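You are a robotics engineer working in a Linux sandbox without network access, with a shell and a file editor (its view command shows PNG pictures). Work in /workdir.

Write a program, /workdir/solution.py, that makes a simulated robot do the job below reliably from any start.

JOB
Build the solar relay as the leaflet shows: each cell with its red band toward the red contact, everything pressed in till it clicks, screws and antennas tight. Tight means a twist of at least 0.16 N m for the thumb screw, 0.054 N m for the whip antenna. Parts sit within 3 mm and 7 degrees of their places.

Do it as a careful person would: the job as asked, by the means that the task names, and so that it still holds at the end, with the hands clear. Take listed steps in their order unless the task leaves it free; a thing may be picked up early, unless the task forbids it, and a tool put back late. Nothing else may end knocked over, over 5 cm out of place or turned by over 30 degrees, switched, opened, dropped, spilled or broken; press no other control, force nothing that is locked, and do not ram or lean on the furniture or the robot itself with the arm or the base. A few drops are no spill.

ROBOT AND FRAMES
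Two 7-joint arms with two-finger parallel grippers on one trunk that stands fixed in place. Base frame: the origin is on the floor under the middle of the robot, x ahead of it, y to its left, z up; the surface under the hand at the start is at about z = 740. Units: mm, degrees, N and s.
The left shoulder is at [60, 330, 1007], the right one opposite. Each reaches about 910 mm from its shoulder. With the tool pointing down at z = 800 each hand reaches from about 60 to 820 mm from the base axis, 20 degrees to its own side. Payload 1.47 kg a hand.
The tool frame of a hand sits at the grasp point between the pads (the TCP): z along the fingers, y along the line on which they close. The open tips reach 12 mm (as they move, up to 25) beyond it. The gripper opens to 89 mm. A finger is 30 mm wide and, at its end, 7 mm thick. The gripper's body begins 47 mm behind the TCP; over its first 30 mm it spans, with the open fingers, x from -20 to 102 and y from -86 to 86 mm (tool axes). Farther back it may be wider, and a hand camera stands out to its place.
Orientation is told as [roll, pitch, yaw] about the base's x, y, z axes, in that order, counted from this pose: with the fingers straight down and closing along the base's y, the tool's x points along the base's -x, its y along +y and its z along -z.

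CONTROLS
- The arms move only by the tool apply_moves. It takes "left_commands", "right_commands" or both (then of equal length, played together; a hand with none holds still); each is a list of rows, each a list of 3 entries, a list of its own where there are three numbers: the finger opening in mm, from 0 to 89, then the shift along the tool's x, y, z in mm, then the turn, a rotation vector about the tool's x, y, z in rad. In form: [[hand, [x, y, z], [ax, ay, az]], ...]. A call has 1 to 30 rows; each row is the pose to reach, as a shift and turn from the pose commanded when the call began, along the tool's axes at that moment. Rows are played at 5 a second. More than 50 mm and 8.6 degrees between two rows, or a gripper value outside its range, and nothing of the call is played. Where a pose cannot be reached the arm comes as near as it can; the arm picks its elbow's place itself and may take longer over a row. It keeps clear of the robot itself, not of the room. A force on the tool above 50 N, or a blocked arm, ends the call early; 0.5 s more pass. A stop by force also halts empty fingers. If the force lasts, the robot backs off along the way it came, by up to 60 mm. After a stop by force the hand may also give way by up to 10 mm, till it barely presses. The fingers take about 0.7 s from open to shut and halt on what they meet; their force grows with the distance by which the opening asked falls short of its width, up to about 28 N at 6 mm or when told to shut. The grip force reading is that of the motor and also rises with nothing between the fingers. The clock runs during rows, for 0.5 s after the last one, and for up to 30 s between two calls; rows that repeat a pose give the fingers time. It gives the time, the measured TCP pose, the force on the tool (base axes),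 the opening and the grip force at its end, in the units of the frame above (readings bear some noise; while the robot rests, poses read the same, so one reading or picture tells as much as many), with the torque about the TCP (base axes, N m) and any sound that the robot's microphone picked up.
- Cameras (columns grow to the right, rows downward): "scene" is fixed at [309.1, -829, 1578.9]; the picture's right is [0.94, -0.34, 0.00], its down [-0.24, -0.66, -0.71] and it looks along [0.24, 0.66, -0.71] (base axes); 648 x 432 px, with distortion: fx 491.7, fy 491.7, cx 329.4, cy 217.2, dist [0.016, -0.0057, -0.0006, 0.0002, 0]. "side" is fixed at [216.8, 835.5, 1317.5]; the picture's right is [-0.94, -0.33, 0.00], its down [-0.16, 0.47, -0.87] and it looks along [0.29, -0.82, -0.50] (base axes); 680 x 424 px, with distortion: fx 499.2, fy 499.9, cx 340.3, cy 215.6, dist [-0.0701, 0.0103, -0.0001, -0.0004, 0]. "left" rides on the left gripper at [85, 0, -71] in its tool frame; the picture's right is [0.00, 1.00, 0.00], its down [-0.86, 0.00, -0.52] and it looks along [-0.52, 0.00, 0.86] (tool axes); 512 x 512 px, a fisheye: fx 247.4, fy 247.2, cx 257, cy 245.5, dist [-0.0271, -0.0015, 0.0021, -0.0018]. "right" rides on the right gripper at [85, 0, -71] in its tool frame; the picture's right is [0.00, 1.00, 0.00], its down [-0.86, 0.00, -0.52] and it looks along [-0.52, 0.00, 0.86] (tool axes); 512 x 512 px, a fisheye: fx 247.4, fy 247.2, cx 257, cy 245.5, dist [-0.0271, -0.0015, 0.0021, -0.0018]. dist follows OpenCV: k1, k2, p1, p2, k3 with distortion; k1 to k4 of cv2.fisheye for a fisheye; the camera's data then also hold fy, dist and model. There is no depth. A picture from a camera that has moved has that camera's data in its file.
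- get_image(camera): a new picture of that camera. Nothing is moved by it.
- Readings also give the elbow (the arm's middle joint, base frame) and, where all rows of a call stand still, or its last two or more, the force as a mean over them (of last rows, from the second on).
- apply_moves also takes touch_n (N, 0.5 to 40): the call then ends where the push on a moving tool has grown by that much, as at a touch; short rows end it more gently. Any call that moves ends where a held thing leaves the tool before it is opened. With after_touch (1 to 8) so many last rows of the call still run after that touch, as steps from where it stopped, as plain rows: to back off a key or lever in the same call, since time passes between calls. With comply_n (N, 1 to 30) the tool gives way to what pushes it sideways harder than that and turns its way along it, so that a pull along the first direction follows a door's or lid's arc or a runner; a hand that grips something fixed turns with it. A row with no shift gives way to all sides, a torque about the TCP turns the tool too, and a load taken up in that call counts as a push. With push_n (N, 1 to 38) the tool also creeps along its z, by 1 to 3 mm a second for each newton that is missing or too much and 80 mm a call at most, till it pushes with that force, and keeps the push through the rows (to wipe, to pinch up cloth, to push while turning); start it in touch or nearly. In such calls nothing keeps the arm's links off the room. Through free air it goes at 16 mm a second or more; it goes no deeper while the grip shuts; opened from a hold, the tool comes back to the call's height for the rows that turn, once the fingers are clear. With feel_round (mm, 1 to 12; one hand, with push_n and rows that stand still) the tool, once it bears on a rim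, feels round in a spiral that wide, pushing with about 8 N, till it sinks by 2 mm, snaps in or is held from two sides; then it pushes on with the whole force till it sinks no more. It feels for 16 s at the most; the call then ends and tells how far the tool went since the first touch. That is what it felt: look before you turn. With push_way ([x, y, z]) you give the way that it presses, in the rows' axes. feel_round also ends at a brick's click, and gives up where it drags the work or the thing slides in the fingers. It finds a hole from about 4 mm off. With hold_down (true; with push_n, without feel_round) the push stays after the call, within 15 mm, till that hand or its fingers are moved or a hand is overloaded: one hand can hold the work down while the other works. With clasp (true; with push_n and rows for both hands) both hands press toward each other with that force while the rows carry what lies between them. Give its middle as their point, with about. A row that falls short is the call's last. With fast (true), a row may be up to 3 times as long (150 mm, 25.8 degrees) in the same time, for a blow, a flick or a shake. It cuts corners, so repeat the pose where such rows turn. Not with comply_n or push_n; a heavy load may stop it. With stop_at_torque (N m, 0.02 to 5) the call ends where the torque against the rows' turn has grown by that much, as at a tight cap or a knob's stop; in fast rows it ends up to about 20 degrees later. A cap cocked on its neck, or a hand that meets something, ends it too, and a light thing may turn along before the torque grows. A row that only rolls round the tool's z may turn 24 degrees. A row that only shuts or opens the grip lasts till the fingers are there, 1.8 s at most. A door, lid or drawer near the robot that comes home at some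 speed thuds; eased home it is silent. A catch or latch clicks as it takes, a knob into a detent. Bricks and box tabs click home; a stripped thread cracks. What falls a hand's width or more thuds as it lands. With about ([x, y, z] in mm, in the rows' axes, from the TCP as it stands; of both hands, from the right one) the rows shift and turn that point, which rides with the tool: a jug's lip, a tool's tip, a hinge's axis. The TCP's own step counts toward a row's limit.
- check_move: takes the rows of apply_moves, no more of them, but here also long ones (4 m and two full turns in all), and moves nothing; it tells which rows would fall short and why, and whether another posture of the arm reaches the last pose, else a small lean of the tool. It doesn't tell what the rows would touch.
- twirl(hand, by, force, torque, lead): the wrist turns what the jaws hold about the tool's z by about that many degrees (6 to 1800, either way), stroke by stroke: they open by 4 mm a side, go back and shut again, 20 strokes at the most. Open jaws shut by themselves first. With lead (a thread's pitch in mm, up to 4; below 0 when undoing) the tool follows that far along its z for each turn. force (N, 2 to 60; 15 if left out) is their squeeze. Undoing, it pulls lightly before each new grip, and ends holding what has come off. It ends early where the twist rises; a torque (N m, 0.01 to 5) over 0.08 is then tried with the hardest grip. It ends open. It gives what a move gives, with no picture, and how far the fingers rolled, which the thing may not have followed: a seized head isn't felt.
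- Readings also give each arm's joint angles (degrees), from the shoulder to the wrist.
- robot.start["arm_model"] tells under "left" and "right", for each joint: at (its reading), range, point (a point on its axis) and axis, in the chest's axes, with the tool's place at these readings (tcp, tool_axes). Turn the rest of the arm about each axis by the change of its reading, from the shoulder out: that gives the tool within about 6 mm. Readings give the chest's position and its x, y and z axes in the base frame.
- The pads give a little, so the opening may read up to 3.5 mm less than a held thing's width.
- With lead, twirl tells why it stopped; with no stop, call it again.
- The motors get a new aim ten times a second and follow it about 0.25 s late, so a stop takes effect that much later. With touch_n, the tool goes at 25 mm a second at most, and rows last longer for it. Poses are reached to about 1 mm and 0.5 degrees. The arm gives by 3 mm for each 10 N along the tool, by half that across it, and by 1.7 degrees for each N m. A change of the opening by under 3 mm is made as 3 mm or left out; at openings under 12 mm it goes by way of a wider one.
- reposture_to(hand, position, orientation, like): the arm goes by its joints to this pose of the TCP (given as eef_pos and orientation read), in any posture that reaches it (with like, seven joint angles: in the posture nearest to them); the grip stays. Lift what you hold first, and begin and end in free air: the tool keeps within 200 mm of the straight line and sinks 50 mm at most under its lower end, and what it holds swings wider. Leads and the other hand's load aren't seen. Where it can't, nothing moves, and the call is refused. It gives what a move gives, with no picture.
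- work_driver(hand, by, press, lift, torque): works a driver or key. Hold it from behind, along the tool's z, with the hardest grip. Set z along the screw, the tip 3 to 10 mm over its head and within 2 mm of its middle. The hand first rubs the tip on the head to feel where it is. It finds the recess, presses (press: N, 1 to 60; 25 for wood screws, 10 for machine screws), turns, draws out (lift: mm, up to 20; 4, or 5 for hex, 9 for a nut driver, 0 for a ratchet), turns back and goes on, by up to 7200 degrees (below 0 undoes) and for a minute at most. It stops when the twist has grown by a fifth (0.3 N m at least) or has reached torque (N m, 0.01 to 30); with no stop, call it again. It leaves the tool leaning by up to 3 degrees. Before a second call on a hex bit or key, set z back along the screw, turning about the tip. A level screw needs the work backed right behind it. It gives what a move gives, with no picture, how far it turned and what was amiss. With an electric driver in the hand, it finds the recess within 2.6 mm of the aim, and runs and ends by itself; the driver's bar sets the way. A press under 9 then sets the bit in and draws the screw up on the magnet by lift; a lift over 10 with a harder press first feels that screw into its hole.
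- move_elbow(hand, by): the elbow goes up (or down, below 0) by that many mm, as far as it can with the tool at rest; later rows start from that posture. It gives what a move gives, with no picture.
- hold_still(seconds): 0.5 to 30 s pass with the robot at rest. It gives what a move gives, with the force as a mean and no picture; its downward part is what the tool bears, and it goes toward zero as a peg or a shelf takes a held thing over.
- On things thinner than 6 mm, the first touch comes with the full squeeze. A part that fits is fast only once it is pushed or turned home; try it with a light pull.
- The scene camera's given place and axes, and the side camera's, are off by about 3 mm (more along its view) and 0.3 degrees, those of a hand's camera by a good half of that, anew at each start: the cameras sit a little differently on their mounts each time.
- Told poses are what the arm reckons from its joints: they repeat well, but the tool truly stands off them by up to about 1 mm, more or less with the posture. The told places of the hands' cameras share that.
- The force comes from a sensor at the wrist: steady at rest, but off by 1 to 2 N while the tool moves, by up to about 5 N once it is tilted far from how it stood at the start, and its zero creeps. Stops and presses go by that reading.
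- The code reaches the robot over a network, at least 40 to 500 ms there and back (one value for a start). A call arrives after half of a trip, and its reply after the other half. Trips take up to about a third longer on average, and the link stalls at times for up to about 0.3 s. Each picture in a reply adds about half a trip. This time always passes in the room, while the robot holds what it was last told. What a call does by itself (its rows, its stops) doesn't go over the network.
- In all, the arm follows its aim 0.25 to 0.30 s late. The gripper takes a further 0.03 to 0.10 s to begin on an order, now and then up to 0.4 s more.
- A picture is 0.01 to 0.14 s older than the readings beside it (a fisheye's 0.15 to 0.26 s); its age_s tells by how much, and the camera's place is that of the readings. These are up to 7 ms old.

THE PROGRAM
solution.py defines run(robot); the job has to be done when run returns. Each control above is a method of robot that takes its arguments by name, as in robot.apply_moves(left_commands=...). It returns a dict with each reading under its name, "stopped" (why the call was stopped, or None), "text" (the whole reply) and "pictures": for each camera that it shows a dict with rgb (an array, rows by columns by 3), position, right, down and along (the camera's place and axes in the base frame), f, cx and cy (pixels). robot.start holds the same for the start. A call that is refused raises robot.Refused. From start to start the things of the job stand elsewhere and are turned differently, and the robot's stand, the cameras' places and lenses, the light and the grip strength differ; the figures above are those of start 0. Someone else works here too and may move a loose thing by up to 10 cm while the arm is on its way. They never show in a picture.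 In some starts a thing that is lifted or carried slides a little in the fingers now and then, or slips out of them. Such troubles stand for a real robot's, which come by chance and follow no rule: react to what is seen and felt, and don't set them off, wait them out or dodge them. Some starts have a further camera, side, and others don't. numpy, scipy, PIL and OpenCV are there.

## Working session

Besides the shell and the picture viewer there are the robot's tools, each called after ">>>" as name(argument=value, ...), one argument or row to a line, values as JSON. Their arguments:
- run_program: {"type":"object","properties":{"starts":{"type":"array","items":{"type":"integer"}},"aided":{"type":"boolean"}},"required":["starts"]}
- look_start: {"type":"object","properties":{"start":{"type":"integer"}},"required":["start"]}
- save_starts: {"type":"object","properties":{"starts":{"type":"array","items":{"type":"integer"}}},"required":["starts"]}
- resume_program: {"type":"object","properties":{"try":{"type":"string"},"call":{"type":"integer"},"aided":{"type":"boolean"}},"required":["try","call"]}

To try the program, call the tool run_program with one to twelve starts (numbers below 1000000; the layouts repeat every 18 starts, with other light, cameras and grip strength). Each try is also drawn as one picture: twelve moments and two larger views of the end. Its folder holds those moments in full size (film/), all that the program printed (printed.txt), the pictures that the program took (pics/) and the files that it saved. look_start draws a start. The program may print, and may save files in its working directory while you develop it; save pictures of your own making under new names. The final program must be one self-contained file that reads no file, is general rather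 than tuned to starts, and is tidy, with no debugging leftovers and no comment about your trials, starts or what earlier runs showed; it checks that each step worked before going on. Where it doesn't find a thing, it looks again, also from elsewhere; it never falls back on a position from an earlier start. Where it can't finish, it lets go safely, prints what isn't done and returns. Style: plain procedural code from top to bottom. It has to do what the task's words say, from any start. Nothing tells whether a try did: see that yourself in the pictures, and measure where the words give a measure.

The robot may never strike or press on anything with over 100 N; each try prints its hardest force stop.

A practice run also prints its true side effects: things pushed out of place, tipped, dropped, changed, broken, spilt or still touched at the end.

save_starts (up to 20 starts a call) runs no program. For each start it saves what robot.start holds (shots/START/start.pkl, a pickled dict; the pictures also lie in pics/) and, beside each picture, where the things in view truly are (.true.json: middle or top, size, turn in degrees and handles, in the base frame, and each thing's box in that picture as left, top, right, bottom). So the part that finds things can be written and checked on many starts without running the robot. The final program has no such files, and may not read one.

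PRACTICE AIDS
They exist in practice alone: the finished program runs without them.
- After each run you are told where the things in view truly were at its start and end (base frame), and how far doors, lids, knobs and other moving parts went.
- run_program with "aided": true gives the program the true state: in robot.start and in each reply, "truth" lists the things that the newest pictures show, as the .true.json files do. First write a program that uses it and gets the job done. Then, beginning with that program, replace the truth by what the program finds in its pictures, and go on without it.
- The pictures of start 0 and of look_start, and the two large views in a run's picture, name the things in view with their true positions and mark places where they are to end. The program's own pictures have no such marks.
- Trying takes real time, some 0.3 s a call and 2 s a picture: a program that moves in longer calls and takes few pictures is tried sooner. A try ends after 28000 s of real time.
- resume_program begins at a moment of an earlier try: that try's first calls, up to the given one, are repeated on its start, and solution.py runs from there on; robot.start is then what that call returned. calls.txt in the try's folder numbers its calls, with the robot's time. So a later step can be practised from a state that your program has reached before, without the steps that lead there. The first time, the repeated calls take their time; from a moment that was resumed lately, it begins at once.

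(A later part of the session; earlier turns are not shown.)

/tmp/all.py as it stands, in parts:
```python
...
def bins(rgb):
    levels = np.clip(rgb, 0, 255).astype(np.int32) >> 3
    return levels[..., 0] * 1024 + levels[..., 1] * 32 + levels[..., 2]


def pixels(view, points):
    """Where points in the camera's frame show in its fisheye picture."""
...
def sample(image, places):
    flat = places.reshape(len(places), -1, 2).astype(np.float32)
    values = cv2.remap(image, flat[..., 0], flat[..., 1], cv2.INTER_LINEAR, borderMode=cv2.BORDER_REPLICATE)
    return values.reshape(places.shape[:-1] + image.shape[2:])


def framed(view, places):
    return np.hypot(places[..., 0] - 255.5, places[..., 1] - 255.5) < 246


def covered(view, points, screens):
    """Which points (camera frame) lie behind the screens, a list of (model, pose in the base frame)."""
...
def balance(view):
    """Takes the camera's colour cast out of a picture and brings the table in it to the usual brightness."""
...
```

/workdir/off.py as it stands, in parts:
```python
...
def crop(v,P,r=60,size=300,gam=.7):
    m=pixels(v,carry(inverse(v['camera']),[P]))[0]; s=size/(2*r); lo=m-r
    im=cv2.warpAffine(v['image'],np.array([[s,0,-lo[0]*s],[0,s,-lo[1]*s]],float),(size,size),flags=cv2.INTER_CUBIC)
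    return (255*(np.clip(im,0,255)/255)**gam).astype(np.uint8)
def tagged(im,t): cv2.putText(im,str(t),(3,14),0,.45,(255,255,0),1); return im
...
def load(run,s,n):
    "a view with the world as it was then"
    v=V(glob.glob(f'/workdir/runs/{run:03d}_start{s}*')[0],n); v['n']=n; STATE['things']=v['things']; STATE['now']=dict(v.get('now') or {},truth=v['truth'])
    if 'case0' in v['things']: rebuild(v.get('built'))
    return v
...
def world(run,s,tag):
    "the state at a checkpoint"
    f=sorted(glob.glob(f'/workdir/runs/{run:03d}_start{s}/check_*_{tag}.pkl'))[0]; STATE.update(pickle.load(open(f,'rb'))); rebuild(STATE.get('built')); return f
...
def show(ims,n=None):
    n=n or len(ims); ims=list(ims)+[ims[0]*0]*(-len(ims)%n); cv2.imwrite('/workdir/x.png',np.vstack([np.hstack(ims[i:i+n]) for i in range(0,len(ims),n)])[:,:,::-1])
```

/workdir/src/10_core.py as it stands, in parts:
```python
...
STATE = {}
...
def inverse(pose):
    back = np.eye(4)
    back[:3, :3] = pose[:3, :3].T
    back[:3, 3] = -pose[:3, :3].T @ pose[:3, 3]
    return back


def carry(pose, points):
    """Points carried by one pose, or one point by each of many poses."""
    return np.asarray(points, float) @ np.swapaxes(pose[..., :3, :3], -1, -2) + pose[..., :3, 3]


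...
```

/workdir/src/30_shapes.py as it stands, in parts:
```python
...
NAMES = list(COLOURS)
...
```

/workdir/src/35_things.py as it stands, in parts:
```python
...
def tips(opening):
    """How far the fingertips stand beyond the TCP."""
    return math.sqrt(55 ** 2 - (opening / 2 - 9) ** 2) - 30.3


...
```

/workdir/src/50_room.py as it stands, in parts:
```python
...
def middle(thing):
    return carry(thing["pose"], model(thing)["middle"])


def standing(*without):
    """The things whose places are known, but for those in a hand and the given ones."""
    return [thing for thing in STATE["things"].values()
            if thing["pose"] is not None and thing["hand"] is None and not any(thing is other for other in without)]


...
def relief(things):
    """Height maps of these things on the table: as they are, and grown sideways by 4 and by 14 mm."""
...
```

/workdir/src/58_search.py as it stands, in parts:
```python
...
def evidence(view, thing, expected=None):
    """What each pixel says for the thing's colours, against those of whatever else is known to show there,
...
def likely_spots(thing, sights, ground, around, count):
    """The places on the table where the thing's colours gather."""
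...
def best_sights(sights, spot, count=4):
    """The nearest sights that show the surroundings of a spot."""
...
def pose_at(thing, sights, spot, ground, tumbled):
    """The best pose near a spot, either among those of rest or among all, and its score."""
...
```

```bash
cd /workdir && cat dev.py ex.py off.py ed.py
```

```text
import pickle, time
RESUME=None
KIND={'relay case':'case','drying capsule':'capsule','relay lid':'lid','radio module':'radio','position module':'position','charger module':'charger','sensor module':'sensor','lithium cell':'cell','fuse':'fuse','cell keeper':'keeper','thumb screw':'screw','vent cap':'vent','solar panel':'panel','whip antenna':'antenna'}
def truthpose(t):
    k=KIND[t['name']]; m=STATE['models'][k]; R=turn('z',t['yaw'])
    if k=='cell': R=R@turn('x',-90)
    elif t['tilt']>60: R=R@(turn('x',90) if k=='fuse' else turn('y',-90))
    return shift(*t['centre'])@R@shift(*-m['middle'])
def six(T):
    s=untwist(T); return np.r_[s[:3],np.degrees(s[3:])].round(1)
def moved_by(thing,a,b):
    c=shift(*carry(a,model(thing)['middle'])); return six(inverse(c)@b@inverse(a)@c)
def error_of(th):
    if th['name']=='case0': th=dict(th,kind='case')
    c=[t for t in STATE['now'].get('truth') or [] if KIND.get(t['name'])==th['kind']]
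    if not c or th['pose'] is None: return ''
    t=min(c,key=lambda t:np.linalg.norm(middle(th)-t['centre'])); P=truthpose(t)
    return f"ERR {short(middle(th)-t['centre'])} {min(apart(th['pose']@s,P)[1] for s in spins(th['kind'])):.0f} tilt {t['tilt']}"
def short(x): return ' '.join(f'{v:.1f}'.replace('-0.0','0.0').removesuffix('.0') for v in x).join('[]') if isinstance(x,(np.ndarray,list)) else f'{x:.2f}' if isinstance(x,float) else str(x)
def note(tag,*a): print('  ',tag,f"#{STATE.get('n')}",*map(short,a))
def odd(r):
    return [l for l in r['text'].split('\n') if not l.startswith(('left_','right_','chest','time','taken','stops so far')) and 'joints allow' not in l]
def wrap(f):
    old=globals()[f.__name__[1:]]; globals()['old'+f.__name__]=old; globals()[f.__name__[1:]]=lambda *a,**k: f(old,*a,**k)
@wrap
def _order(old,control,**a):
    try: r=old(control,**a)
    except Trouble as e:
        print('     REFUSED',str(e)[:200],short(a.get('like')),'from',*[short(STATE['now'][h+'_joint angles']) for h in HANDS if h==a.get('hand',h)]); raise
    STATE['calls']=STATE.get('calls',0)+1
    ls=[l for l in odd(r) if 'changed by as much as was asked' not in l]
    if ls: print('     >>',control,*[l.replace('; the commanded pose is now the measured one','').replace("the commanded pose now lies on the row's line, as far along as the tool got",'').replace('(the readings are from after the stop)','') for l in ls])
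    if control=='twirl': rep(a['hand'],'twirled')
    return r
@wrap
def _swing(old,hand,pose,joints,*a):
    try: old(hand,pose,joints,*a)
    finally:
        if np.abs(joints-STATE['now'][hand+'_joint angles']).max()>25: print('     swing wanted',short(joints),'got',short(STATE['now'][hand+'_joint angles']))
@wrap
def _look(old,hand):
    v=old(hand); n=STATE['n']=STATE.get('n',0)+1
    d={k:x for k,x in v.items() if k not in ('hand','image')}; d['cast']=STATE['casts'][hand]; d['things']=STATE['things']; d['truth']=STATE['now'].get('truth'); d['tag']=STATE.get('tag'); d['built']=STATE.get('built'); d['now']={k:x for k,x in STATE['now'].items() if k.startswith(HANDS)}; d['extra']={k:STATE[k] for k in ('mounts','arms','aside','grip')}
    v['n']=n; pickle.dump(d,open(f'view{n:03d}.pkl','wb')); return v
@wrap
def _build_in(old,thing,seat):
    STATE['built']=STATE.get('built',[])+[(dict(thing),seat)]; old(thing,seat); STATE['goal']=None
def rep(h,tag='',ref=None):
    ref=STATE.get('goal') if ref is None else ref
    r=STATE['now']; print('  ',tag,short(r[h+'_eef_pos'] if ref is None else tool(h)[:3,3]-ref[:3,3]),'F',short(force(h)),'open',r[h+'_opening'],'t',r['time'])
@wrap
def _press(old,hand,n,way=-UP,**o): old(hand,n,way,**o); rep(hand,f'press {n:.0f} '+' '.join(o))
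@wrap
def _touch_down(old,hand,goal): old(hand,goal); rep(hand,'touch',STATE.get('goal') if STATE.get('goal') is not None else goal)
@wrap
def _plan_carry(old,th,goal):
    STATE['goal']=None; p=old(th,goal); g=p['first']; STATE['tag']=th['name']
    print(th['name'],g['hand'],f"cost {p['cost']:.1f} lean {lean(th['pose']@g['spin']@g['pose']):.0f} w {g['width']} at {short(middle(th))}",'ROUGH' if g.get('rough') else 'STOP' if 'stop' in p else 'PASS' if p['second'] else '','t',STATE['now']['time'],'call',STATE.get('calls'),f'cpu {time.process_time():.0f}'); return p
@wrap
def _search(old,th,views,*a,**k):
    P,s=old(th,views,*a,**k)
    if P is None: note('search',th['name'],'nothing')
    else: note('search',th['name'],s,moved_by(th,th['pose'],min(P@spins(th['kind']),key=lambda q:apart(q,th['pose'])[1])) if th['pose'] is not None else carry(P,model(th)['middle']),'up',P[2,:3],error_of(dict(th,pose=P)))
    return P,s
@wrap
def _set_grip(old,hand,w):
    old(hand,w)
    if w==0: STATE['shut']=opening(hand)
@wrap
def _close_on(old,th,grip,pose,way):
    try: old(th,grip,pose,way)
    finally: rep(grip['hand'],f"shut {STATE.get('shut')}",pose@grip['pose'])
@wrap
def _check_hold(old,th,view):
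    a=th['hold']; old(th,view); note('hold',moved_by(th,a,th['hold']),error_of(dict(th,pose=view['tool']@th['hold'])))
@wrap
def _locate_held(old,th,views):
    P=old(th,views); note('pass',moved_by(th,th['hold'],inverse(tool(th['hand']))@P),error_of(dict(th,pose=P))); return P
@wrap
def _refit_neighbours(old,th,views):
    a={k:t['pose'] for k,t in STATE['things'].items()}; old(th,views)
    c=[f"{k} {short(moved_by(t,a[k],t['pose'])[[0,1,5]])}" for k,t in STATE['things'].items() if t['pose'] is not a[k] and apart(a[k],t['pose'])[0]>1.5]
    if c: note('near',*c)
@wrap
def _locate_case(old,views):
    c=STATE['things']['case0']; a=c['pose']; old(views); note('case',six(inverse(a)@c['pose']),error_of(c))
@wrap
def _line_up(old,th,seat):
    goal=old(th,seat); STATE.update(goal=goal,turned=seat); rep(th['hand'],f'over lean {lean(goal):.0f}'); checkpoint(th['name']+'_over'); return goal
@wrap
def _confirm(old,th,hand):
    try: old(th,hand)
    finally: note('seen',error_of(th))
@wrap
def _fit_part(old,kind,seat):
    checkpoint(f"step{len(STATE.get('built',[]))}"); return old(kind,seat)
def checkpoint(tag):
    d={k:v for k,v in STATE.items() if k not in ('robot','now','models','tables')}; d['now']={k:v for k,v in STATE['now'].items() if k not in('pictures',)}
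    pickle.dump(d,open(f'check_{STATE.get("calls",0):04d}_{tag}.pkl','wb'))
def rebuild(built):
    for th in STATE['things'].values(): th['parts']=[]
    case=STATE['things']['case0']; case['kind']='case'
    for th,seat in built or []:
        if 'case with '+th['name'] in STATE['models']: case['kind']='case with '+th['name']; case['parts']=case['parts']+[(th['kind'],seat)]
        else: STATE['things'][th['name']]=th; old_build_in(th,seat)
def restore(robot):
    import base64,zlib
    STATE.update(robot=robot,failed=[],tare=dict.fromkeys(HANDS,np.zeros(3)),tables=colour_tables(),models=all_models()); STATE.update(pickle.loads(zlib.decompress(base64.b64decode(RESUME)))); STATE['heard']=''; STATE['now']={**STATE['now'],**robot.start}
    rebuild(STATE.get('built'))
def run(robot):
    if RESUME: restore(robot)
    else: begin(robot); find_everything()
    seats=all_seats()
    for number in [n for n in STEPS or range(18) if n>=STATE.get('number',0)]:
        STATE['number']=number
        if not fit_part(*seats[number]): print('FAILED',seats[number][0]); break
    else: print('ALL DONE')
    withdraw(); print('END t',STATE['now']['time'],'cpu',time.process_time())
    print('\n'*3000)
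import glob,pickle,time,sys
for f in sorted(glob.glob('/workdir/src/*.py')): exec(compile(open(f).read(),f,'exec'))
import meas; from meas import sheet,save
STATE['tables']=colour_tables(); STATE['failed']=[]
def mk(c,opening=None,gain=1):
    v={k:c[k] for k in ('f','fy','cx','cy','dist')}; v['camera']=meas.campose(c); v['image']=(c['rgb']*gain).astype(np.float32)
    v['tool']=c['tool']; v['opening']=c['opening']; v['hand']=(hand_shape(c['opening']),c['tool']); return v
def draw(view,model,pose,s=4,reach=3,screens=(),size=None,gam=.7):
    f=match_edges(view,model,pose,reach,list(screens))
    c=pixels(view,carry(inverse(view['camera'])@pose,model['corners'])); lo=np.clip(c.min(0)-8,0,500).astype(int); hi=np.clip(c.max(0)+8,10,511).astype(int)
    if size:
        m=(lo+hi)//2; r=max(hi-lo)//2; s=size/(2*r); lo=m-r; hi=m+r
    im=cv2.warpAffine(view['image'],np.array([[s,0,-lo[0]*s],[0,s,-lo[1]*s]],float),(size,size) if size else tuple(((hi-lo)*s).astype(int)),flags=cv2.INTER_CUBIC)
    im=(255*(np.clip(im,0,255)/255)**gam).astype(np.uint8)
    for p,t,w in zip(f['places'],f['targets'],f['weights']):
        a,b=((p-lo)*s*16).astype(int),((t-lo)*s*16).astype(int)
        if w>.1: cv2.line(im,tuple(a),tuple(b),(0,255,0),1,cv2.LINE_AA,4)
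        cv2.circle(im,tuple(a),14,(255,0,255),-1,cv2.LINE_AA,4)
    return im
def dims(views,model,pose,which=None,reach=3,poses=None):
    poses=poses or [pose]*len(views)
    F=[match_edges(v,model,p,reach,[]) for v,p in zip(views,poses)]
    for i,so in enumerate(model['solids']):
        if which and i not in which: continue
        c=np.r_[so['foot'],so['top']]; lo,hi=c.min(0),c.max(0)
        def res(x):
            out=[]
            for f,p in zip(F,poses):
                m=f['solid']==i; t=(f['points'][m]-lo)/(hi-lo)
                if so['flat']: t[:,2]=1
                g={k:f[k][m] for k in ('targets','normals')}; g['view']=f['view']; g['points']=f['points'][m]+(1-t)*x[:3]+t*x[3:]
                out.append(misses(g,inverse(f['view']['camera'])@p))
            return np.concatenate(out)
        w=np.concatenate([f['weights'][f['solid']==i] for f in F])
        if w.sum()<1: continue
        x=adjust(res,w,np.zeros(6),np.full(6,1.5),1.5); x=adjust(res,w,x,np.full(6,1.5),.8); a,b=lo+x[:3],hi+x[3:]
        print(f"{i:2d} {NAMES[so['colour']]:6s} mid {(a+b)[0]/2:6.1f} {(a+b)[1]/2:6.1f} size {(b-a)[0]:5.1f} {(b-a)[1]:5.1f} z {a[2]:5.1f} {b[2]:5.1f} | d {x.round(1)} w {w.sum():.0f}")
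def colours(views,model,pose):
    out={}
    for v in views:
        seen=inverse(v['camera'])@pose; sk=model['skin']; k=np.argmax(SIGHTS@unit(inverse(seen)[:3,3]-model['middle']))
        P=carry(seen,sk['points']); m=(sk['shown'][k]>.3*sk['shown'].max())&~covered(v,P,[v['hand']])
        if not m.any(): continue
        for c,p in zip(sk['colours'][m],sample(v['image'],pixels(v,P[m]))): out.setdefault(c,[]).append(p)
    for c,p in out.items():
        p=np.array(p); p=p[np.argsort(p.sum(1))]; n=len(p)
        print('   ',NAMES[c],n,[p[int(n*a):int(n*b)+1].mean(0).round().astype(int).tolist() for a,b in ((.05,.2),(.4,.6),(.8,.95))],'fit',STATE['tables'][c,bins(p)].mean().round(2))
def allviews(run='006_start0',pat='*'):
    return {f.split('/')[-1][:-4]:mk(meas.L(f.split('/')[-1][:-4],run)) for f in sorted(glob.glob(f'runs/{run}/{pat}.pkl')) if 'fing' not in f}
def seeing(V,P,far=230,n=8):
    out=[]
    for k,v in V.items():
        p=carry(inverse(v['camera']),[P]); u=pixels(v,p)[0]
        if np.linalg.norm(p)<far and np.hypot(*(u-255))<215 and not covered(v,p,[v['hand']])[0]: out.append((np.linalg.norm(p),k))
    return [V[k] for d,k in sorted(out)[:n]]
def study(V,solids,P,lee=[3,3,.01,.01,.01,8],n=6,far=230,size=250):
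    m=model_of(solids,1.5); vs=seeing(V,P[:3,3],far,n+4)
    P,s=fit([(v,m,[]) for v in vs],P,lee); print('pose',P[:3,3].round(2),round(heading(P),1),P[:3,2].round(3),'support',round(s,2),len(vs))
    dims(vs,m,P); colours(vs,m,P)
    ims=[draw(v,m,P,size=size) for v in vs[:n]]
    return ims+[ims[0]*0]*(n-len(ims))
STATE['models']=all_models()
def V(run,n):
    d=pickle.load(open(glob.glob(f'/workdir/runs/{run:03d}_*/view{n:03d}.pkl')[0],'rb')) if isinstance(run,int) else pickle.load(open(f'{run}/view{n:03d}.pkl','rb'))
    d['image']=d['rgb'].astype(np.float32); d['hand']=(hand_shape(d['opening']),d['tool']); d.setdefault('loads',[]); STATE['casts']={d['side']:d['cast']}; balance(d); return d
def crop(v,P,r=60,size=300,gam=.7):
    m=pixels(v,carry(inverse(v['camera']),[P]))[0]; s=size/(2*r); lo=m-r
    im=cv2.warpAffine(v['image'],np.array([[s,0,-lo[0]*s],[0,s,-lo[1]*s]],float),(size,size),flags=cv2.INTER_CUBIC)
    return (255*(np.clip(im,0,255)/255)**gam).astype(np.uint8)
def tagged(im,t): cv2.putText(im,str(t),(3,14),0,.45,(255,255,0),1); return im
exec(open('/workdir/dev.py').read())
def survey_of(s):
    run=glob.glob(f'/workdir/runs/01[01]_start{s}')[0]; M=pickle.load(open(run+'/mounts.pkl','rb')); r=pickle.load(open(run+'/start.pkl','rb'))
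    vs=[V(run,n) for n in range(1,13)]; STATE['casts']={}; STATE['mounts']=M; read_arms(r); STATE['now']=r; STATE['aside']={h:False for h in HANDS}
    for v in vs: v['camera']=v['tool']@M[v['side']]
    for h in HANDS: find_cast(h,[v for v in vs if v['side']==h])
    T={}
    for t in r['truth']+[t for v in vs for t in v['truth']]: T[t['name'],tuple(t['centre'])]=t
    return vs,list(T.values())
LAYOUTS=list(range(15))+[16]
def load(run,s,n):
    "a view with the world as it was then"
    v=V(glob.glob(f'/workdir/runs/{run:03d}_start{s}*')[0],n); v['n']=n; STATE['things']=v['things']; STATE['now']=dict(v.get('now') or {},truth=v['truth'])
    if 'case0' in v['things']: rebuild(v.get('built'))
    return v
def incase(T):
    c=truthpose([t for t in T if t['name']=='relay case'][0])
    for t in T:
        p=carry(inverse(c),t['centre'])
        if abs(p[0])<120 and abs(p[1])<60: print('  ',t['name'],short(p),t['yaw']-heading(c),t['tilt'],t.get('foot_top_z'))
def world(run,s,tag):
    "the state at a checkpoint"
    f=sorted(glob.glob(f'/workdir/runs/{run:03d}_start{s}/check_*_{tag}.pkl'))[0]; STATE.update(pickle.load(open(f,'rb'))); rebuild(STATE.get('built')); return f
def mapview(c,r=150,size=500):
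    m=relief(standing())[0]; i,j=(np.array(c[:2])-MAP_CORNER).astype(int); p=m[max(i-r,0):i+r,j-r:j+r][::-1,::-1]
    return cv2.resize(cv2.applyColorMap(np.clip(22*np.sqrt(p-TABLE),0,255).astype(np.uint8),cv2.COLORMAP_TURBO)[:,:,::-1],(size,size),interpolation=cv2.INTER_NEAREST)
def show(ims,n=None):
    n=n or len(ims); ims=list(ims)+[ims[0]*0]*(-len(ims)%n); cv2.imwrite('/workdir/x.png',np.vstack([np.hstack(ims[i:i+n]) for i in range(0,len(ims),n)])[:,:,::-1])
def sub(p,a,b,count=1):
    p=P(p); s=open(p).read(); assert a in s,(p,a); open(p,'w').write(s.replace(a,b) if count==0 else s.replace(a,b,count))
def cut(p,a,b,new):
    p=P(p); s=open(p).read(); i=s.index(a); j=s.index(b,i+1) if b else len(s); open(p,'w').write(s[:i]+new+s[j:])
def P(p):
    import glob
    return glob.glob(f'/workdir/src/{p}_*.py')[0] if isinstance(p,int) else p
```

```bash
cd /workdir && for s in 20 21; do echo "=== $s"; grep -v '^$' runs/029_start$s/printed.txt | grep -n 'cell' | cut -c1-190; done
```

```text
=== 20
8:   search #12 cell0 1.12 [625.2 106 749.4] up [0 1 0] ERR [-0.8 0 0.4] 0 tilt 0
9:   search #12 cell1 1.05 [462.2 127.8 749.8] up [0 1 0] ERR [-0.8 0.8 0.8] 0 tilt 86
112:cell0 right cost 1.5 lean 0 w 18 at [625.2 106 749.1]  t 429.4 call 217 cpu 127
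113:   search #52 cell0 1.38 [0.3 -0.4 0 0 0.1 0.3] up [0 1 0] ERR [-0.5 -0.4 0.2] 1 tilt 0
125:cell1 right cost 2.6 lean 15 w 18 at [462.2 127.8 749.2]  t 469.6 call 241 cpu 134
126:   search #57 cell1 1.34 [0.9 -0.6 0.1 -0.1 0.1 -0.1] up [0 1 0] ERR [0 0.2 0.2] 1 tilt 86
=== 21
9:   search #12 cell0 1.17 [682.1 330.8 748.8] up [0 1 0] ERR [-0.9 0.8 -0.2] 0 tilt 0
10:   search #12 cell1 1.07 [597.8 261.6 748.4] up [0 1 0] ERR [-1.2 0.6 -0.6] 180 tilt 128
140:cell0 left cost 1.7 lean 0 w 18 at [682.1 330.8 749.1]  t 642.6 call 300 cpu 171
141:   search #74 cell0 1.43 [0.8 -1 0.2 -0.1 -0.2 0] up [0 1 0] ERR [-0.1 -0.2 0.3] 0 tilt 0
154:cell1 left cost 1.4 lean 0 w 18 at [597.8 261.6 749.1]  t 693.3 call 326 cpu 179
155:   search #79 cell1 1.33 [0.1 0.1 -1.3 0.1 0.4 -0.4] up [0 1 0] ERR [-1.1 0.7 -1.2] 179 tilt 128
```

```bash
cd /workdir && grep -v '^$' runs/029_start20/printed.txt | awk '/^cell0/{p=1} /^capsule/{p=0} p' | cut -c1-170; cat > t10.py <<'E'
from off import *
ims=[]
for s,ns in ((20,(57,60)),(21,(79,82))):
    for n in ns:
        v=load(29,s,n); c=STATE['things']['case0']['pose']
        th=STATE['things'].get('cell1')
        P=middle(th) if n in (57,79) else carry(c,[-49,0,17])
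        ims.append(tagged(crop(v,P,130,400),f'{s} {n}'))
        print(s,n,[ (t['yaw'],t['tilt']) for t in v['truth'] if 'cell' in t['name'] and 'keeper' not in t['name'] or 'case' in t['name']])
show(ims,4)
E
OMP_NUM_THREADS=1 python t10.py
```

```text
cell0 right cost 1.5 lean 0 w 18 at [625.2 106 749.1]  t 429.4 call 217 cpu 127
   search #52 cell0 1.38 [0.3 -0.4 0 0 0.1 0.3] up [0 1 0] ERR [-0.5 -0.4 0.2] 1 tilt 0
   shut 18.4 [-0.2 -0.5 0.3] F [0.3 0 -0.1] open 18.4 t 448.6
   hold #53 [0 0 -0.1 0 0 0] ERR [-0.7 -0.3 -0.3] 0 tilt 2
   case #53 [0.5 -0.2 0.1 0 0 0.2] ERR [0.5 0.4 0.5] 0 tilt 0
   hold #54 [0 0 0 0 0 0] ERR [-0.8 -0.1 -0.1] 0 tilt 3
   case #54 [0 0 -0.2 0 0 0.1] ERR [0.5 0.4 0.3] 0 tilt 0
   over lean 0 [0.4 -0.1 21.5] F [0.2 0.1 -0.4] open 18.4 t 459.8
   touch [-0.4 0.1 6.9] F [0.6 -0.5 -1.1] open 18.4 t 462.5
     >> apply_moves heard: snap
   press 18  [-0.8 -0.1 0.2] F [7.2 0.4 15.4] open 18.4 t 464.7
   press 1  [-0.1 0.1 -0.2] F [-2.7 -0.2 4.3] open 18.4 t 466.8
   seen #55 ERR [-0.7 0.5 0.3] 0 tilt 3
cell1 right cost 2.6 lean 15 w 18 at [462.2 127.8 749.2]  t 469.6 call 241 cpu 134
   search #57 cell1 1.34 [0.9 -0.6 0.1 -0.1 0.1 -0.1] up [0 1 0] ERR [0 0.2 0.2] 1 tilt 86
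   shut 18.0 [-0.9 -0.1 -0.6] F [-0.2 0 0.5] open 18.0 t 491.5
   hold #58 [0 0 -0.5 0 0 0] ERR [0.6 -0.1 0.9] 179 tilt 101
   case #58 [0.1 -0.5 -0.1 -0.1 0 0.2] ERR [-0.1 0.5 0.2] 0 tilt 0
   hold #59 [0 0 -0.1 0 0 0] ERR [-0.2 0.3 0.5] 177 tilt 100
   case #59 [-0.1 0.1 0.2 -0.3 0 0] ERR [-0.3 0.5 0.4] 1 tilt 0
   over lean 0 [0.6 -0.5 21.1] F [-0.4 0.2 -0.2] open 18.0 t 506.1
   touch [0.2 0 7.4] F [0.1 -0.4 0.7] open 18.0 t 508.7
     >> apply_moves heard: snap
   press 18  [-0.4 -0.1 0.8] F [6.2 0.6 15.4] open 18.0 t 510.9
   press 1  [0 0 0.6] F [-1.3 -0.3 3.4] open 18.0 t 513.0
   seen #60 ERR [0.4 0.5 0.4] 178 tilt 100
20 57 [(89.0, 0), (89.0, 3), (-39.0, 86)]
20 60 [(89.0, 0), (89.0, 3), (-93.0, 100)]
21 79 [(84.0, 0), (-98.0, 128), (83.0, 7)]
21 82 [(84.0, 0), (-97.0, 125), (83.0, 7)]
```

View /workdir/x.png

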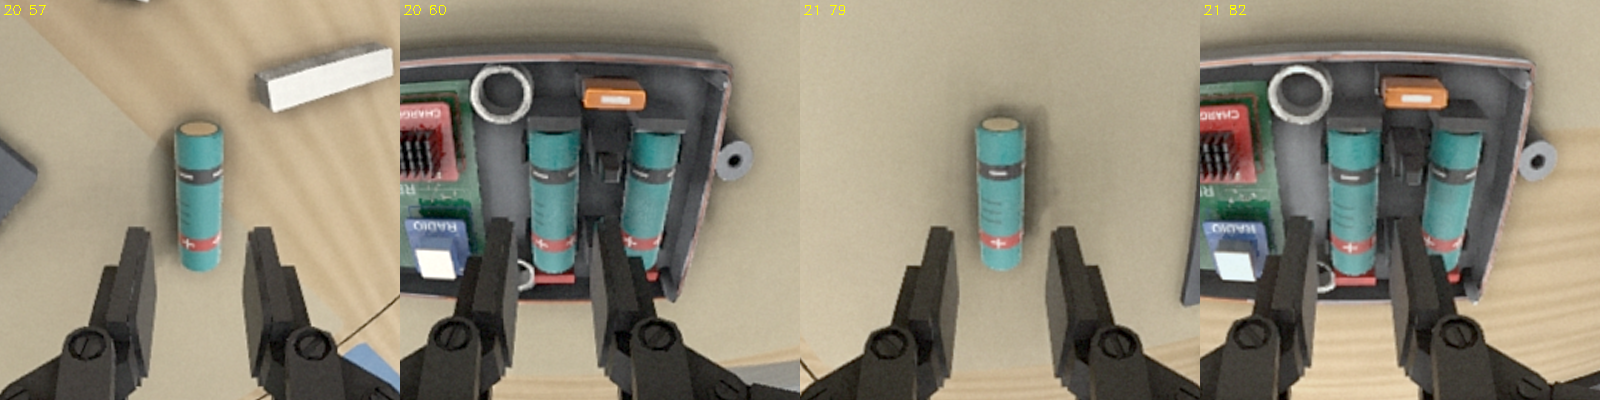

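```bash
cd /workdir && grep -v '^$' runs/029_start18/printed.txt | awk '/^fuse/{p=1} p' | grep -v '  case #' | cut -c1-190 | head -90
```

```text
fuse0 right cost 9.0 lean 0 w 19 at [684.9 -97.2 743] PASS t 268.5 call 133 cpu 107
   search #34 fuse0 1.41 [-0.1 0.9 -0.1 0 0 1.1] up [0 1 0] ERR [-1.3 0.7 -0.1] 0 tilt 90
   shut 18.8 [-0.7 0.5 -0.6] F [0.3 -0.3 -0.2] open 18.8 t 297.1
   pass #36 [0.3 0.6 1.4 0 0 0] ERR [-0.2 0.5 -0.9] 45 tilt 45
   shut 5.9 [0.1 0 0.5] F [0 0.4 0.3] open 5.9 t 315.1
   hold #37 [0 0 11.5 0 0 0] ERR [-0.2 0.5 -12.3] 0 tilt 1
   hold #38 [0 0 6.5 0 0 0] ERR [0.7 0.2 -17.9] 0 tilt 1
   over lean 1 [-0.6 -0.2 8.2] F [-0.1 0.3 -0.4] open 5.9 t 334.4
   touch [0.6 -0.8 -2.9] F [0 0 0] open 5.9 t 336.3
   press 11  [-3 2.8 -13] F [0.5 -0.1 11.2] open 5.9 t 338.4
   press 1  [-2.6 2.4 -12.9] F [0 0.7 2.6] open 5.9 t 340.6
   touch [-2.4 2 -7.7] F [0.2 -0.1 0.4] open 0.0 t 347.0
   press 11  [-3.3 2.5 -8] F [0.3 -0.7 11.6] open 0.0 t 349.1
   press 22  [-3.2 2.6 -8.2] F [0.2 0.9 24] open 0.0 t 351.2
   press 31  [-3.5 2.8 -8.3] F [0.6 -1.4 33.1] open 0.0 t 353.3
   press 38  [-3.6 2.9 -8.4] F [-0.4 0 40.8] open 0.0 t 355.5
   press 1  [-1.3 2 -7.8] F [-0.1 0.6 3.6] open 0.0 t 357.6
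Trouble: the fuse0 does not go home
   search #40 fuse0 0.87 [543.3 -54.3 759.1] up [0.7 0 -0.7] ERR [-0.7 0.7 1.1] 101 tilt 134
Trouble: no hand can get at the fuse0
Trouble: no hand can get at the fuse0
Trouble: no hand can get at the fuse0
Trouble: no hand can get at the fuse0
Trouble: no hand can get at the fuse0
Trouble: no hand can get at the fuse0
Trouble: no hand can get at the fuse0
Trouble: no hand can get at the fuse0
Trouble: no hand can get at the fuse0
FAILED fuse
END t 415.0 cpu 139.879475614
```

```bash
cd /workdir && cat > t10.py <<'E'
from off import *
ims=[]
for s,ns in ((18,(36,37,38,40)),):
    for n in ns:
        v=load(29,s,n); c=STATE['things']['case0']['pose']
        th=STATE['things'].get('fuse0')
        P=[t for t in v['truth'] if t['name']=='fuse'][0]['centre']
        ims.append(tagged(crop(v,P,70,400),f'{s} {n}'))
        if n==37:
            print(inverse(th['hold']).round(2), th['hold'].round(2), tips(5.9))
show(ims,4)
E
OMP_NUM_THREADS=1 python t10.py
```

```text
[[-1.    0.    0.   -0.14]
 [ 0.    1.    0.    0.  ]
 [-0.    0.   -1.   39.69]
 [ 0.    0.    0.    1.  ]] [[-1.    0.   -0.   -0.09]
 [ 0.    1.    0.    0.  ]
 [ 0.    0.   -1.   39.69]
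 [ 0.    0.    0.    1.  ]] 24.366237295061747
```

View /workdir/x.png

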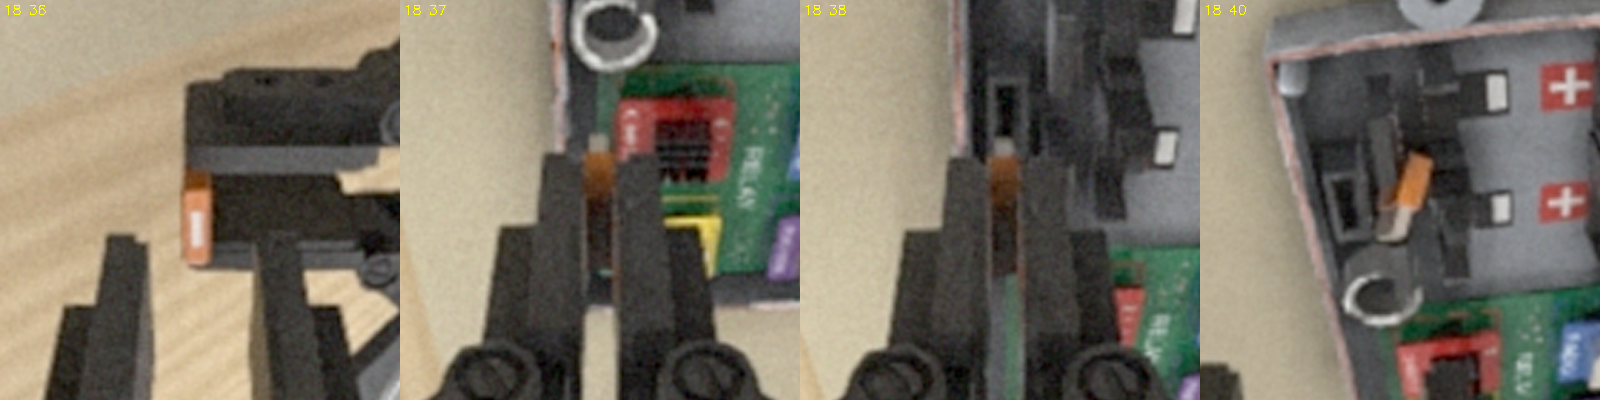

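```bash
cd /workdir && grep -v '^$' runs/029_start22/printed.txt | awk '/^capsule1/{p=1} p' | grep -v '  case #' | cut -c1-170 | head -40;  grep -v '^$' runs/029_start22/printed.txt | grep 'search.*capsule' | head -5; echo; grep -v '^$' runs/029_start21/printed.txt | awk '/^lid/{p=1} p' | cut -c1-170 | head -70
```

```text
capsule1 right cost 3.3 lean 29 w 16 at [812.3 -395.3 756.3]  t 509.9 call 248 cpu 142
   search #59 capsule1 0.17 [-3.9 21.6 22.9 -13.8 28.9 -4.1] up [0 0.1 1] ERR [309.4 -236.7 20.2] 8 tilt 0
Trouble: the capsule1 is not where it was
   search #61 capsule1 0.50 [971.1 -386.7 753.1] up [0.5 -0.8 0.5] ERR [472.1 -249.7 -5.9] 63 tilt 0
a spot is out of sight
a spot is out of sight
   search #61 capsule1 nothing
   search #71 capsule1 0.50 [495.8 -128.9 784.1] up [-0.7 -0.1 -0.7] ERR [-3.2 8.1 25.1] 42 tilt 0
   search #73 capsule1 0.81 [2.2 -4.8 4.6 38.1 16.9 4.6] up [0 0 1] ERR [-1 3.4 29.7] 7 tilt 0
capsule1 left cost 1.0 lean 0 w 16 at [498 -133.6 789.4]  t 602.1 call 288 cpu 162
   search #75 capsule1 1.16 [3 -4.8 0 2.4 6.4 -2.7] up [0 0.1 1] ERR [2 -1.4 30.4] 9 tilt 0
capsule1 left cost 0.9 lean 7 w 16 at [501 -138.4 789.4]  t 618.7 call 294 cpu 168
   search #77 capsule1 1.03 [2.5 -1.9 0.3 -3.8 -0.1 0.3] up [0.1 0 -1] ERR [4.5 -3.4 30.7] 9 tilt 0
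   shut 0.0 [0.8 1.4 30.3] F [-0.2 -0.3 -0.2] open 28.1 t 643.7
Trouble: the fingers missed the capsule
capsule1 left cost 1.3 lean 7 w 16 at [503.5 -140.4 789.5]  t 645.4 call 307 cpu 174
   search #79 capsule1 1.01 [-1.2 2.6 -1.6 2.3 7.9 2.5] up [0.2 0 1] ERR [3.3 -0.8 28.8] 16 tilt 0
   shut 0.0 [0.7 2.1 29.5] F [0 0 0.1] open 28.1 t 667.9
Trouble: the fingers missed the capsule
capsule1 left cost 1.1 lean 14 w 16 at [502.3 -137.8 787.8]  t 669.6 call 320 cpu 179
   search #81 capsule1 0.99 [3.2 1.3 2.9 -1 2.1 1.8] up [-0.3 0.1 -1] ERR [6.6 0.5 31.8] 17 tilt 0
   shut 0.0 [0.2 -2.9 30.1] F [0.1 0.2 -0.3] open 28.1 t 691.6
Trouble: the fingers missed the capsule
capsule1 left cost 1.2 lean 16 w 16 at [505.6 -136.5 790.8]  t 693.3 call 333 cpu 185
   search #83 capsule1 0.80 [-4.6 7.6 -2.9 -26.1 -13.1 1.1] up [-0.2 -0.4 0.9] ERR [2 8.1 28.9] 28 tilt 0
capsule1 left cost 1.8 lean 27 w 16 at [501 -128.9 787.9]  t 702.3 call 338 cpu 190
   search #85 capsule1 0.99 [-1.9 0.5 -0.8 -4.1 -4.2 -5.4] up [0 -0.5 0.9] ERR [0.1 8.6 28.2] 31 tilt 0
   shut 0.0 [-6 4.8 28.9] F [0 0.3 -0.4] open 28.1 t 728.1
Trouble: the fingers missed the capsule
capsule1 left cost 2.0 lean 31 w 16 at [499.1 -128.4 787.2]  t 729.9 call 351 cpu 195
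   search #87 capsule1 0.79 [-0.6 1.5 1.1 -0.9 -2.6 -0.5] up [0.4 -0.3 -0.9] ERR [-0.5 10.1 29.2] 31 tilt 0
   shut 0.0 [-3.9 1.5 29.7] F [0.2 0 0] open 28.1 t 751.1
Trouble: the fingers missed the capsule
capsule1 left cost 2.0 lean 31 w 16 at [498.5 -126.9 788.2]  t 752.8 call 364 cpu 200
   search #89 capsule1 0.90 [0.4 -1.1 -1.6 0.3 3.7 -0.3] up [-0.5 0.2 0.9] ERR [-0.1 8.9 27.6] 31 tilt 0
   shut 0.0 [3.5 0 29.5] F [0.2 -0.2 0] open 28.1 t 773.9
Trouble: the fingers missed the capsule
capsule1 left cost 2.0 lean 31 w 16 at [498.9 -128.1 786.6]  t 775.6 call 377 cpu 205
   search #91 capsule1 0.98 [-0.3 -1.1 -1 0 -1.7 3.4] up [0.3 -0.5 0.9] ERR [-0.3 7.9 26.6] 31 tilt 0
   shut 0.0 [8.5 6.6 27.6] F [0.3 0 -0.2] open 28.1 t 797.1
   search #12 capsule0 0.94 [767.3 257.9 754.9] up [0 0 1] ERR [0.3 -0.1 -0.1] 6 tilt 0
   search #12 capsule1 0.56 [812.3 -395.3 756.3] up [0.4 0.2 0.9] ERR [408.3 -371.3 1.3] 30 tilt 0
   search #54 capsule0 1.03 [-0.3 0 0 -0.1 0.2 -2.9] up [0 0 1] ERR [0 -0.1 0] 6 tilt 0
   search #59 capsule1 0.17 [-3.9 21.6 22.9 -13.8 28.9 -4.1] up [0 0.1 1] ERR [309.4 -236.7 20.2] 8 tilt 0
   search #61 capsule1 0.50 [971.1 -386.7 753.1] up [0.5 -0.8 0.5] ERR [472.1 -249.7 -5.9] 63 tilt 0

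lid0 right cost 0.8 lean 0 w 26 at [545.5 -462.4 765.3]  t 1009.8 call 484 cpu 236
   search #116 lid0 1.31 [0.4 -0.8 -1 -0.3 -0.5 -0.1] up [0 0 1] ERR [-0.1 -1.2 -0.7] 0 tilt 0
   shut 26.0 [-0.2 -0.2 0] F [0.3 0 0.1] open 26.0 t 1039.7
   hold #117 [0 0 3.8 0 0 0] ERR [0.7 -1.1 0.2] 0 tilt 0
   case #117 [-1.1 -2 0.9 0 0.1 -0.4] ERR [1 -1.2 0.4] 1 tilt 0
   hold #118 [0 0 0.1 0 0 0] ERR [-0.9 -0.6 -0.1] 1 tilt 1
   case #118 [0 0 0 0 0.1 0] ERR [1 -1.2 0.4] 1 tilt 0
   over lean 0 [0.6 -0.2 8.2] F [0 0.3 -1.5] open 26.0 t 1053.7
   touch [-0.3 0 4.3] F [-0.7 0 0.4] open 26.0 t 1055.3
   press 9  [-1.6 -0.9 -0.5] F [4.4 1.9 7.2] open 26.0 t 1057.6
   press 6  [-1.7 -0.9 -0.6] F [1.1 -0.7 6.2] open 26.0 t 1059.9
   press 1  [-1.6 -0.9 -0.1] F [1.3 -0.2 -0.1] open 26.0 t 1062.2
   seen #119 ERR [-0.5 -1 0.4] 1 tilt 0
screw0 left cost 5.2 lean 15 w 5 at [570.8 -179.4 751.4] PASS t 1065.0 call 510 cpu 243
   search #121 screw0 1.45 [-0.9 1.3 -2.4 -6.6 0.3 0.9] up [0.9 -0.4 0] ERR [-2.1 0.9 -2] 7 tilt 90
   shut 4.8 [0.2 0.3 -0.5] F [0.1 0.4 0] open 4.8 t 1090.6
   pass #123 [0.2 0.3 0.9 0 0 0] ERR [0.5 -0.7 0] 45 tilt 42
   shut 22.8 [-0.6 -0.1 -0.2] F [-0.2 -0.2 0.7] open 22.8 t 1111.3
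   hold #124 [0 0 -1.7 0 0 0] ERR [-0.2 -1.7 2.1] 6 tilt 2
   case #124 [0.4 -1.3 -1.1 -0.1 -0.2 -0.3] ERR [0.7 -1.9 -0.7] 1 tilt 0
   hold #125 [-0.2 0 3 0 5.2 0] ERR [-0.2 -1.6 -1.4] 8 tilt 2
   case #125 [0.1 0 0.2 -0.2 -0.2 0.1] ERR [0.6 -1.8 -0.5] 1 tilt 0
   over lean 5 [-0.1 0.1 38.4] F [0.9 0.6 -0.2] open 22.8 t 1127.9
   touch [0.6 0.2 35.1] F [0 -0.2 0.5] open 22.8 t 1129.5
   press 4  [-0.3 -0.4 34.9] F [0.9 0 4.2] open 22.8 t 1131.8
   press 5 comply_n [-0.3 -0.5 34.9] F [1.3 -0.3 4] open 22.8 t 1134.1
     >> apply_moves the right tool went since the first touch: [-0.1, -0.5, -22.7] stopped in row 7 (right hand): it sank and bears again, or is held from two sides
   press 5 feel_round [-0.7 -0.8 12.3] F [1.4 0.7 0.2] open 22.8 t 1138.8
Trouble: the screw0 does not find its seat
   touch [-93.2 316.4 -17.7] F [-0.3 -0.2 0.4] open 22.4 t 1148.6
   search #127 screw0 1.37 [353.2 86.5 764.8] up [0 0 -1] ERR [0.2 -0.5 -1.2] 90 tilt 180
screw0 left cost 6.7 lean 40 w 5 at [353.2 86.5 766.1] PASS t 1161.7 call 559 cpu 255
   search #129 screw0 1.25 [-0.2 0.3 -1.4 0.1 -0.5 5.5] up [0 0 -1] ERR [-0.1 -0.1 -1.3] 90 tilt 180
   shut 4.8 [-0.1 0.7 0.6] F [-0.1 0.5 -0.3] open 4.8 t 1186.6
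   pass #131 [-0.3 -0.6 -1.2 0 0 0] ERR [-0.2 2.1 -0.5] 71 tilt 70
   shut 22.0 [0.2 0.3 -0.1] F [-0.5 0.3 -0.2] open 22.0 t 1207.5
   hold #132 [0 0 -1.1 0 0 0] ERR [0.9 0.2 -0.8] 0 tilt 1
Trouble: the case0 is not where it was
   search #134 case0 0.45 [424.4 -27.3 775] up [0 0 1] ERR [-21.6 150.7 0] 1 tilt 0
   search #136 case0 0.86 [-0.9 0.2 0 0 0 0.1] up [0 0 1] ERR [-22.5 150.9 0] 1 tilt 0
   touch [0.2 -1 3.4] F [-0.1 0.4 0.3] open 22.0 t 1247.2
   search #138 screw0 0.68 [421 -215.9 758] up [0.5 -0.6 0.6] ERR [-105 79.1 -8] 37 tilt 180
   search #140 screw0 0.55 [0.4 -24.3 3.5 56.1 10.4 -41.6] up [-0.8 0.4 -0.3] ERR [-104.7 54.8 -4.6] 53 tilt 180
screw0 right cost 4.9 lean 26 w 5 at [421.3 -240.2 759.3] PASS t 1265.1 call 609 cpu 268
   search #142 screw0 0.58 [-2.4 -0.1 1.3 -6 -4 -6] up [-0.7 -0.7 -0.2] ERR [-107 54.7 -5.4] 56 tilt 180
     >> apply_moves stopped in row 1 (right hand): the force on the tool passed its limit at 62 N 
   shut 22.0 [9.2 -1.5 23.6] F [0.8 -1.3 2.7] open 20.4 t 1284.9
Trouble: a move was stopped: stopped in row 1 (right hand): the force on the tool passed its limit at 62 N (the readings are from after the stop); the commanded pose is n
screw0 left cost 4.9 lean 5 w 5 at [419 -240.3 757.4] PASS t 1286.6 call 619 cpu 271
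   search #144 screw0 0.65 [-6.6 2.3 3.3 9.2 1.7 6.2] up [0.5 0.8 -0.4] ERR [-113.7 57 -5.3] 53 tilt 180
   shut 22.0 [-2.2 -0.2 30.6] F [-5.8 0.7 -3.7] open 16.8 t 1308.7
Trouble: the fingers met something on their way to the screw
screw0 left cost 5.1 lean 27 w 5 at [412.3 -238 760.7] PASS t 1310.4 call 632 cpu 274
   search #146 screw0 0.60 [-2.7 -0.1 -0.6 -9.9 -4.7 -0.8] up [-0.9 0.3 -0.2] ERR [-116.4 56.9 -5.9] 50 tilt 180
   shut 22.0 [-0.4 -0.3 21.4] F [-4.9 9 26.5] open 19.2 t 1323.2
Trouble: the arm falls short of its goal
screw0 left cost 5.3 lean 38 w 5 at [409.6 -238.1 757.2] PASS t 1324.9 call 641 cpu 276
   search #148 screw0 0.55 [10.6 -3 -3.4 -13.6 5.5 -2.2] up [0.5 -0.9 0] ERR [-105.8 53.9 -12.2] 51 tilt 180
screw0 left cost 4.9 lean 17 w 5 at [420.2 -241.1 751.2] PASS t 1333.1 call 647 cpu 278
   search #150 screw0 0.50 [-4.1 1.7 2.6 6.6 4.8 -1.5] up [0.9 -0.4 -0.1] ERR [-110 55.7 -12.2] 53 tilt 180
   shut 22.0 [1.9 -1.5 23.9] F [-15.2 11.5 40.7] open 22.4 t 1349.9
Trouble: the arm falls short of its goal
screw0 left cost 4.9 lean 26 w 5 at [416 -239.3 753.8] PASS t 1352.1 call 658 cpu 281
   search #152 screw0 0.65 [-2.6 -0.4 -1.7 -5.9 -3.3 0.5] up [0 1 0] ERR [-112.6 55.3 -13.9] 52 tilt 180
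     >> apply_moves stopped in row 1 (left hand): the force on the tool passed its limit at 55 N 
   shut 22.0 [-2.9 -1.2 25.8] F [-5.6 -0.7 -3.4] open 20.4 t 1367.0
Trouble: a move was stopped: stopped in row 1 (left hand): the force on the tool passed its limit at 55 N (the readings are from after the stop); the commanded pose is no
screw0 left cost 6.2 lean 30 w 5 at [413.4 -239.7 751.4] PASS t 1368.7 call 668 cpu 286
   search #154 screw0 0.61 [-21.3 2.9 -0.4 -0.1 0 0.5] up [0 1 0] ERR [-133.9 58.2 -15] 51 tilt 180
screw0 left cost 4.2 lean 0 w 5 at [392.1 -236.8 751.4] PASS t 1379.8 call 673 cpu 288
```

```bash
cd /workdir && cat > t10.py <<'E'
from off import *
ims=[]
P=np.array([404,-24,755.])
vs=[]
for n in list(range(3,13))+list(range(62,72)):
    v=load(29,22,n)
    p=carry(inverse(v['camera']),[P]); u=pixels(v,p)[0]
    if framed(v,u): ims.append(tagged(crop(v,P,40,200),f'{n} {np.linalg.norm(p):.0f}'))
show(ims,8)
E
OMP_NUM_THREADS=1 python t10.py
```

```text
(no output)
```

View /workdir/x.png

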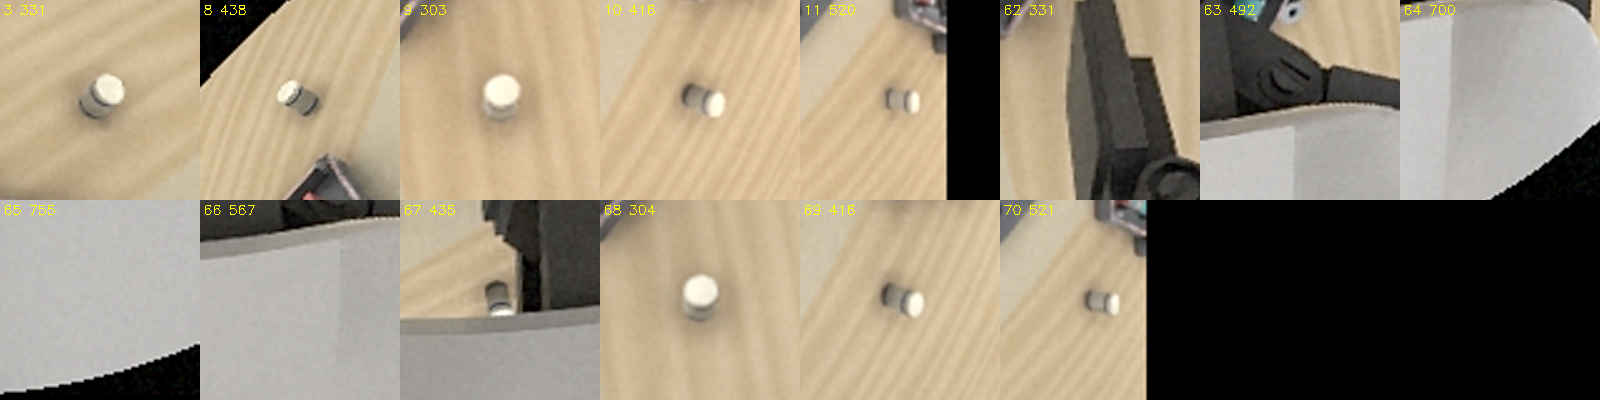

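```bash
cd /workdir && cat > t10.py <<'E'
from off import *
P=np.array([404,-24,770.])
vs=[load(29,22,n) for n in range(3,13)]
world(29,22,'step0')
for v in vs:
    STATE['casts']=pickle.load(open(glob.glob('runs/029_start22/check_*step0.pkl')[0],'rb'))['casts']; balance(v)
    p=carry(inverse(v['camera']),[P]); u=pixels(v,p)
    if framed(v,u[0]) and not covered(v,p,[v['hand']])[0]:
        c=sample(v['image'],u)[0]; print(v['n'],c.round(),sample(v['rgb'],u)[0],STATE['tables'][NAMES.index('cream'),bins(c)].round(2))
th=STATE['things']['capsule1']; th['last']=STATE['things']['bench0']['pose']; th['pose']=None
sights=[evidence(v,th) for v in vs]
ground=relief(standing(th))[0]
for s in likely_spots(th,sights,ground,((600,-150),3000),20): print(s.round(),end=' ')
print(pose_at(th,best_sights(sights,P),P,ground,False))
E
OMP_NUM_THREADS=1 python t10.py
```

```text
3 [243. 233. 204.] [208 200 172] 0.95
8 [255. 247. 221.] [218 210 184] 0.54
9 [253. 245. 216.] [222 207 178] 0.54
10 [259. 250. 222.] [237 220 191] 0.34
11 [255. 249. 219.] [251 235 201] 0.34
[976. 148. 755.] [ 556. -244.  755.] [ 972. -380.  755.] [868. 400. 755.] [ 568. -536.  755.] [ 528. -272.  755.] [ 896. -388.  755.] [976.  60. 755.] [ 568. -228.  755.] [ 836. -392.  755.] [976. 128. 755.] [404. -28. 755.] [ 544. -260.  775.] [ 876. -392.  755.] [976.  80. 755.] [ 856. -392.  755.] [ 816. -396.  755.] [956. 148. 755.] [ 916. -388.  755.] [684. 128. 755.] (array([[ 3.49006123e-01,  9.37120444e-01,  0.00000000e+00,
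         4.03789138e+02],
       [-9.37120444e-01,  3.49006123e-01,  0.00000000e+00,
        -2.48259886e+01],
       [ 0.00000000e+00,  0.00000000e+00,  1.00000000e+00,
         7.40000000e+02],
       [ 0.00000000e+00,  0.00000000e+00,  0.00000000e+00,
         1.00000000e+00]]), np.float64(0.8814140696449668))
```

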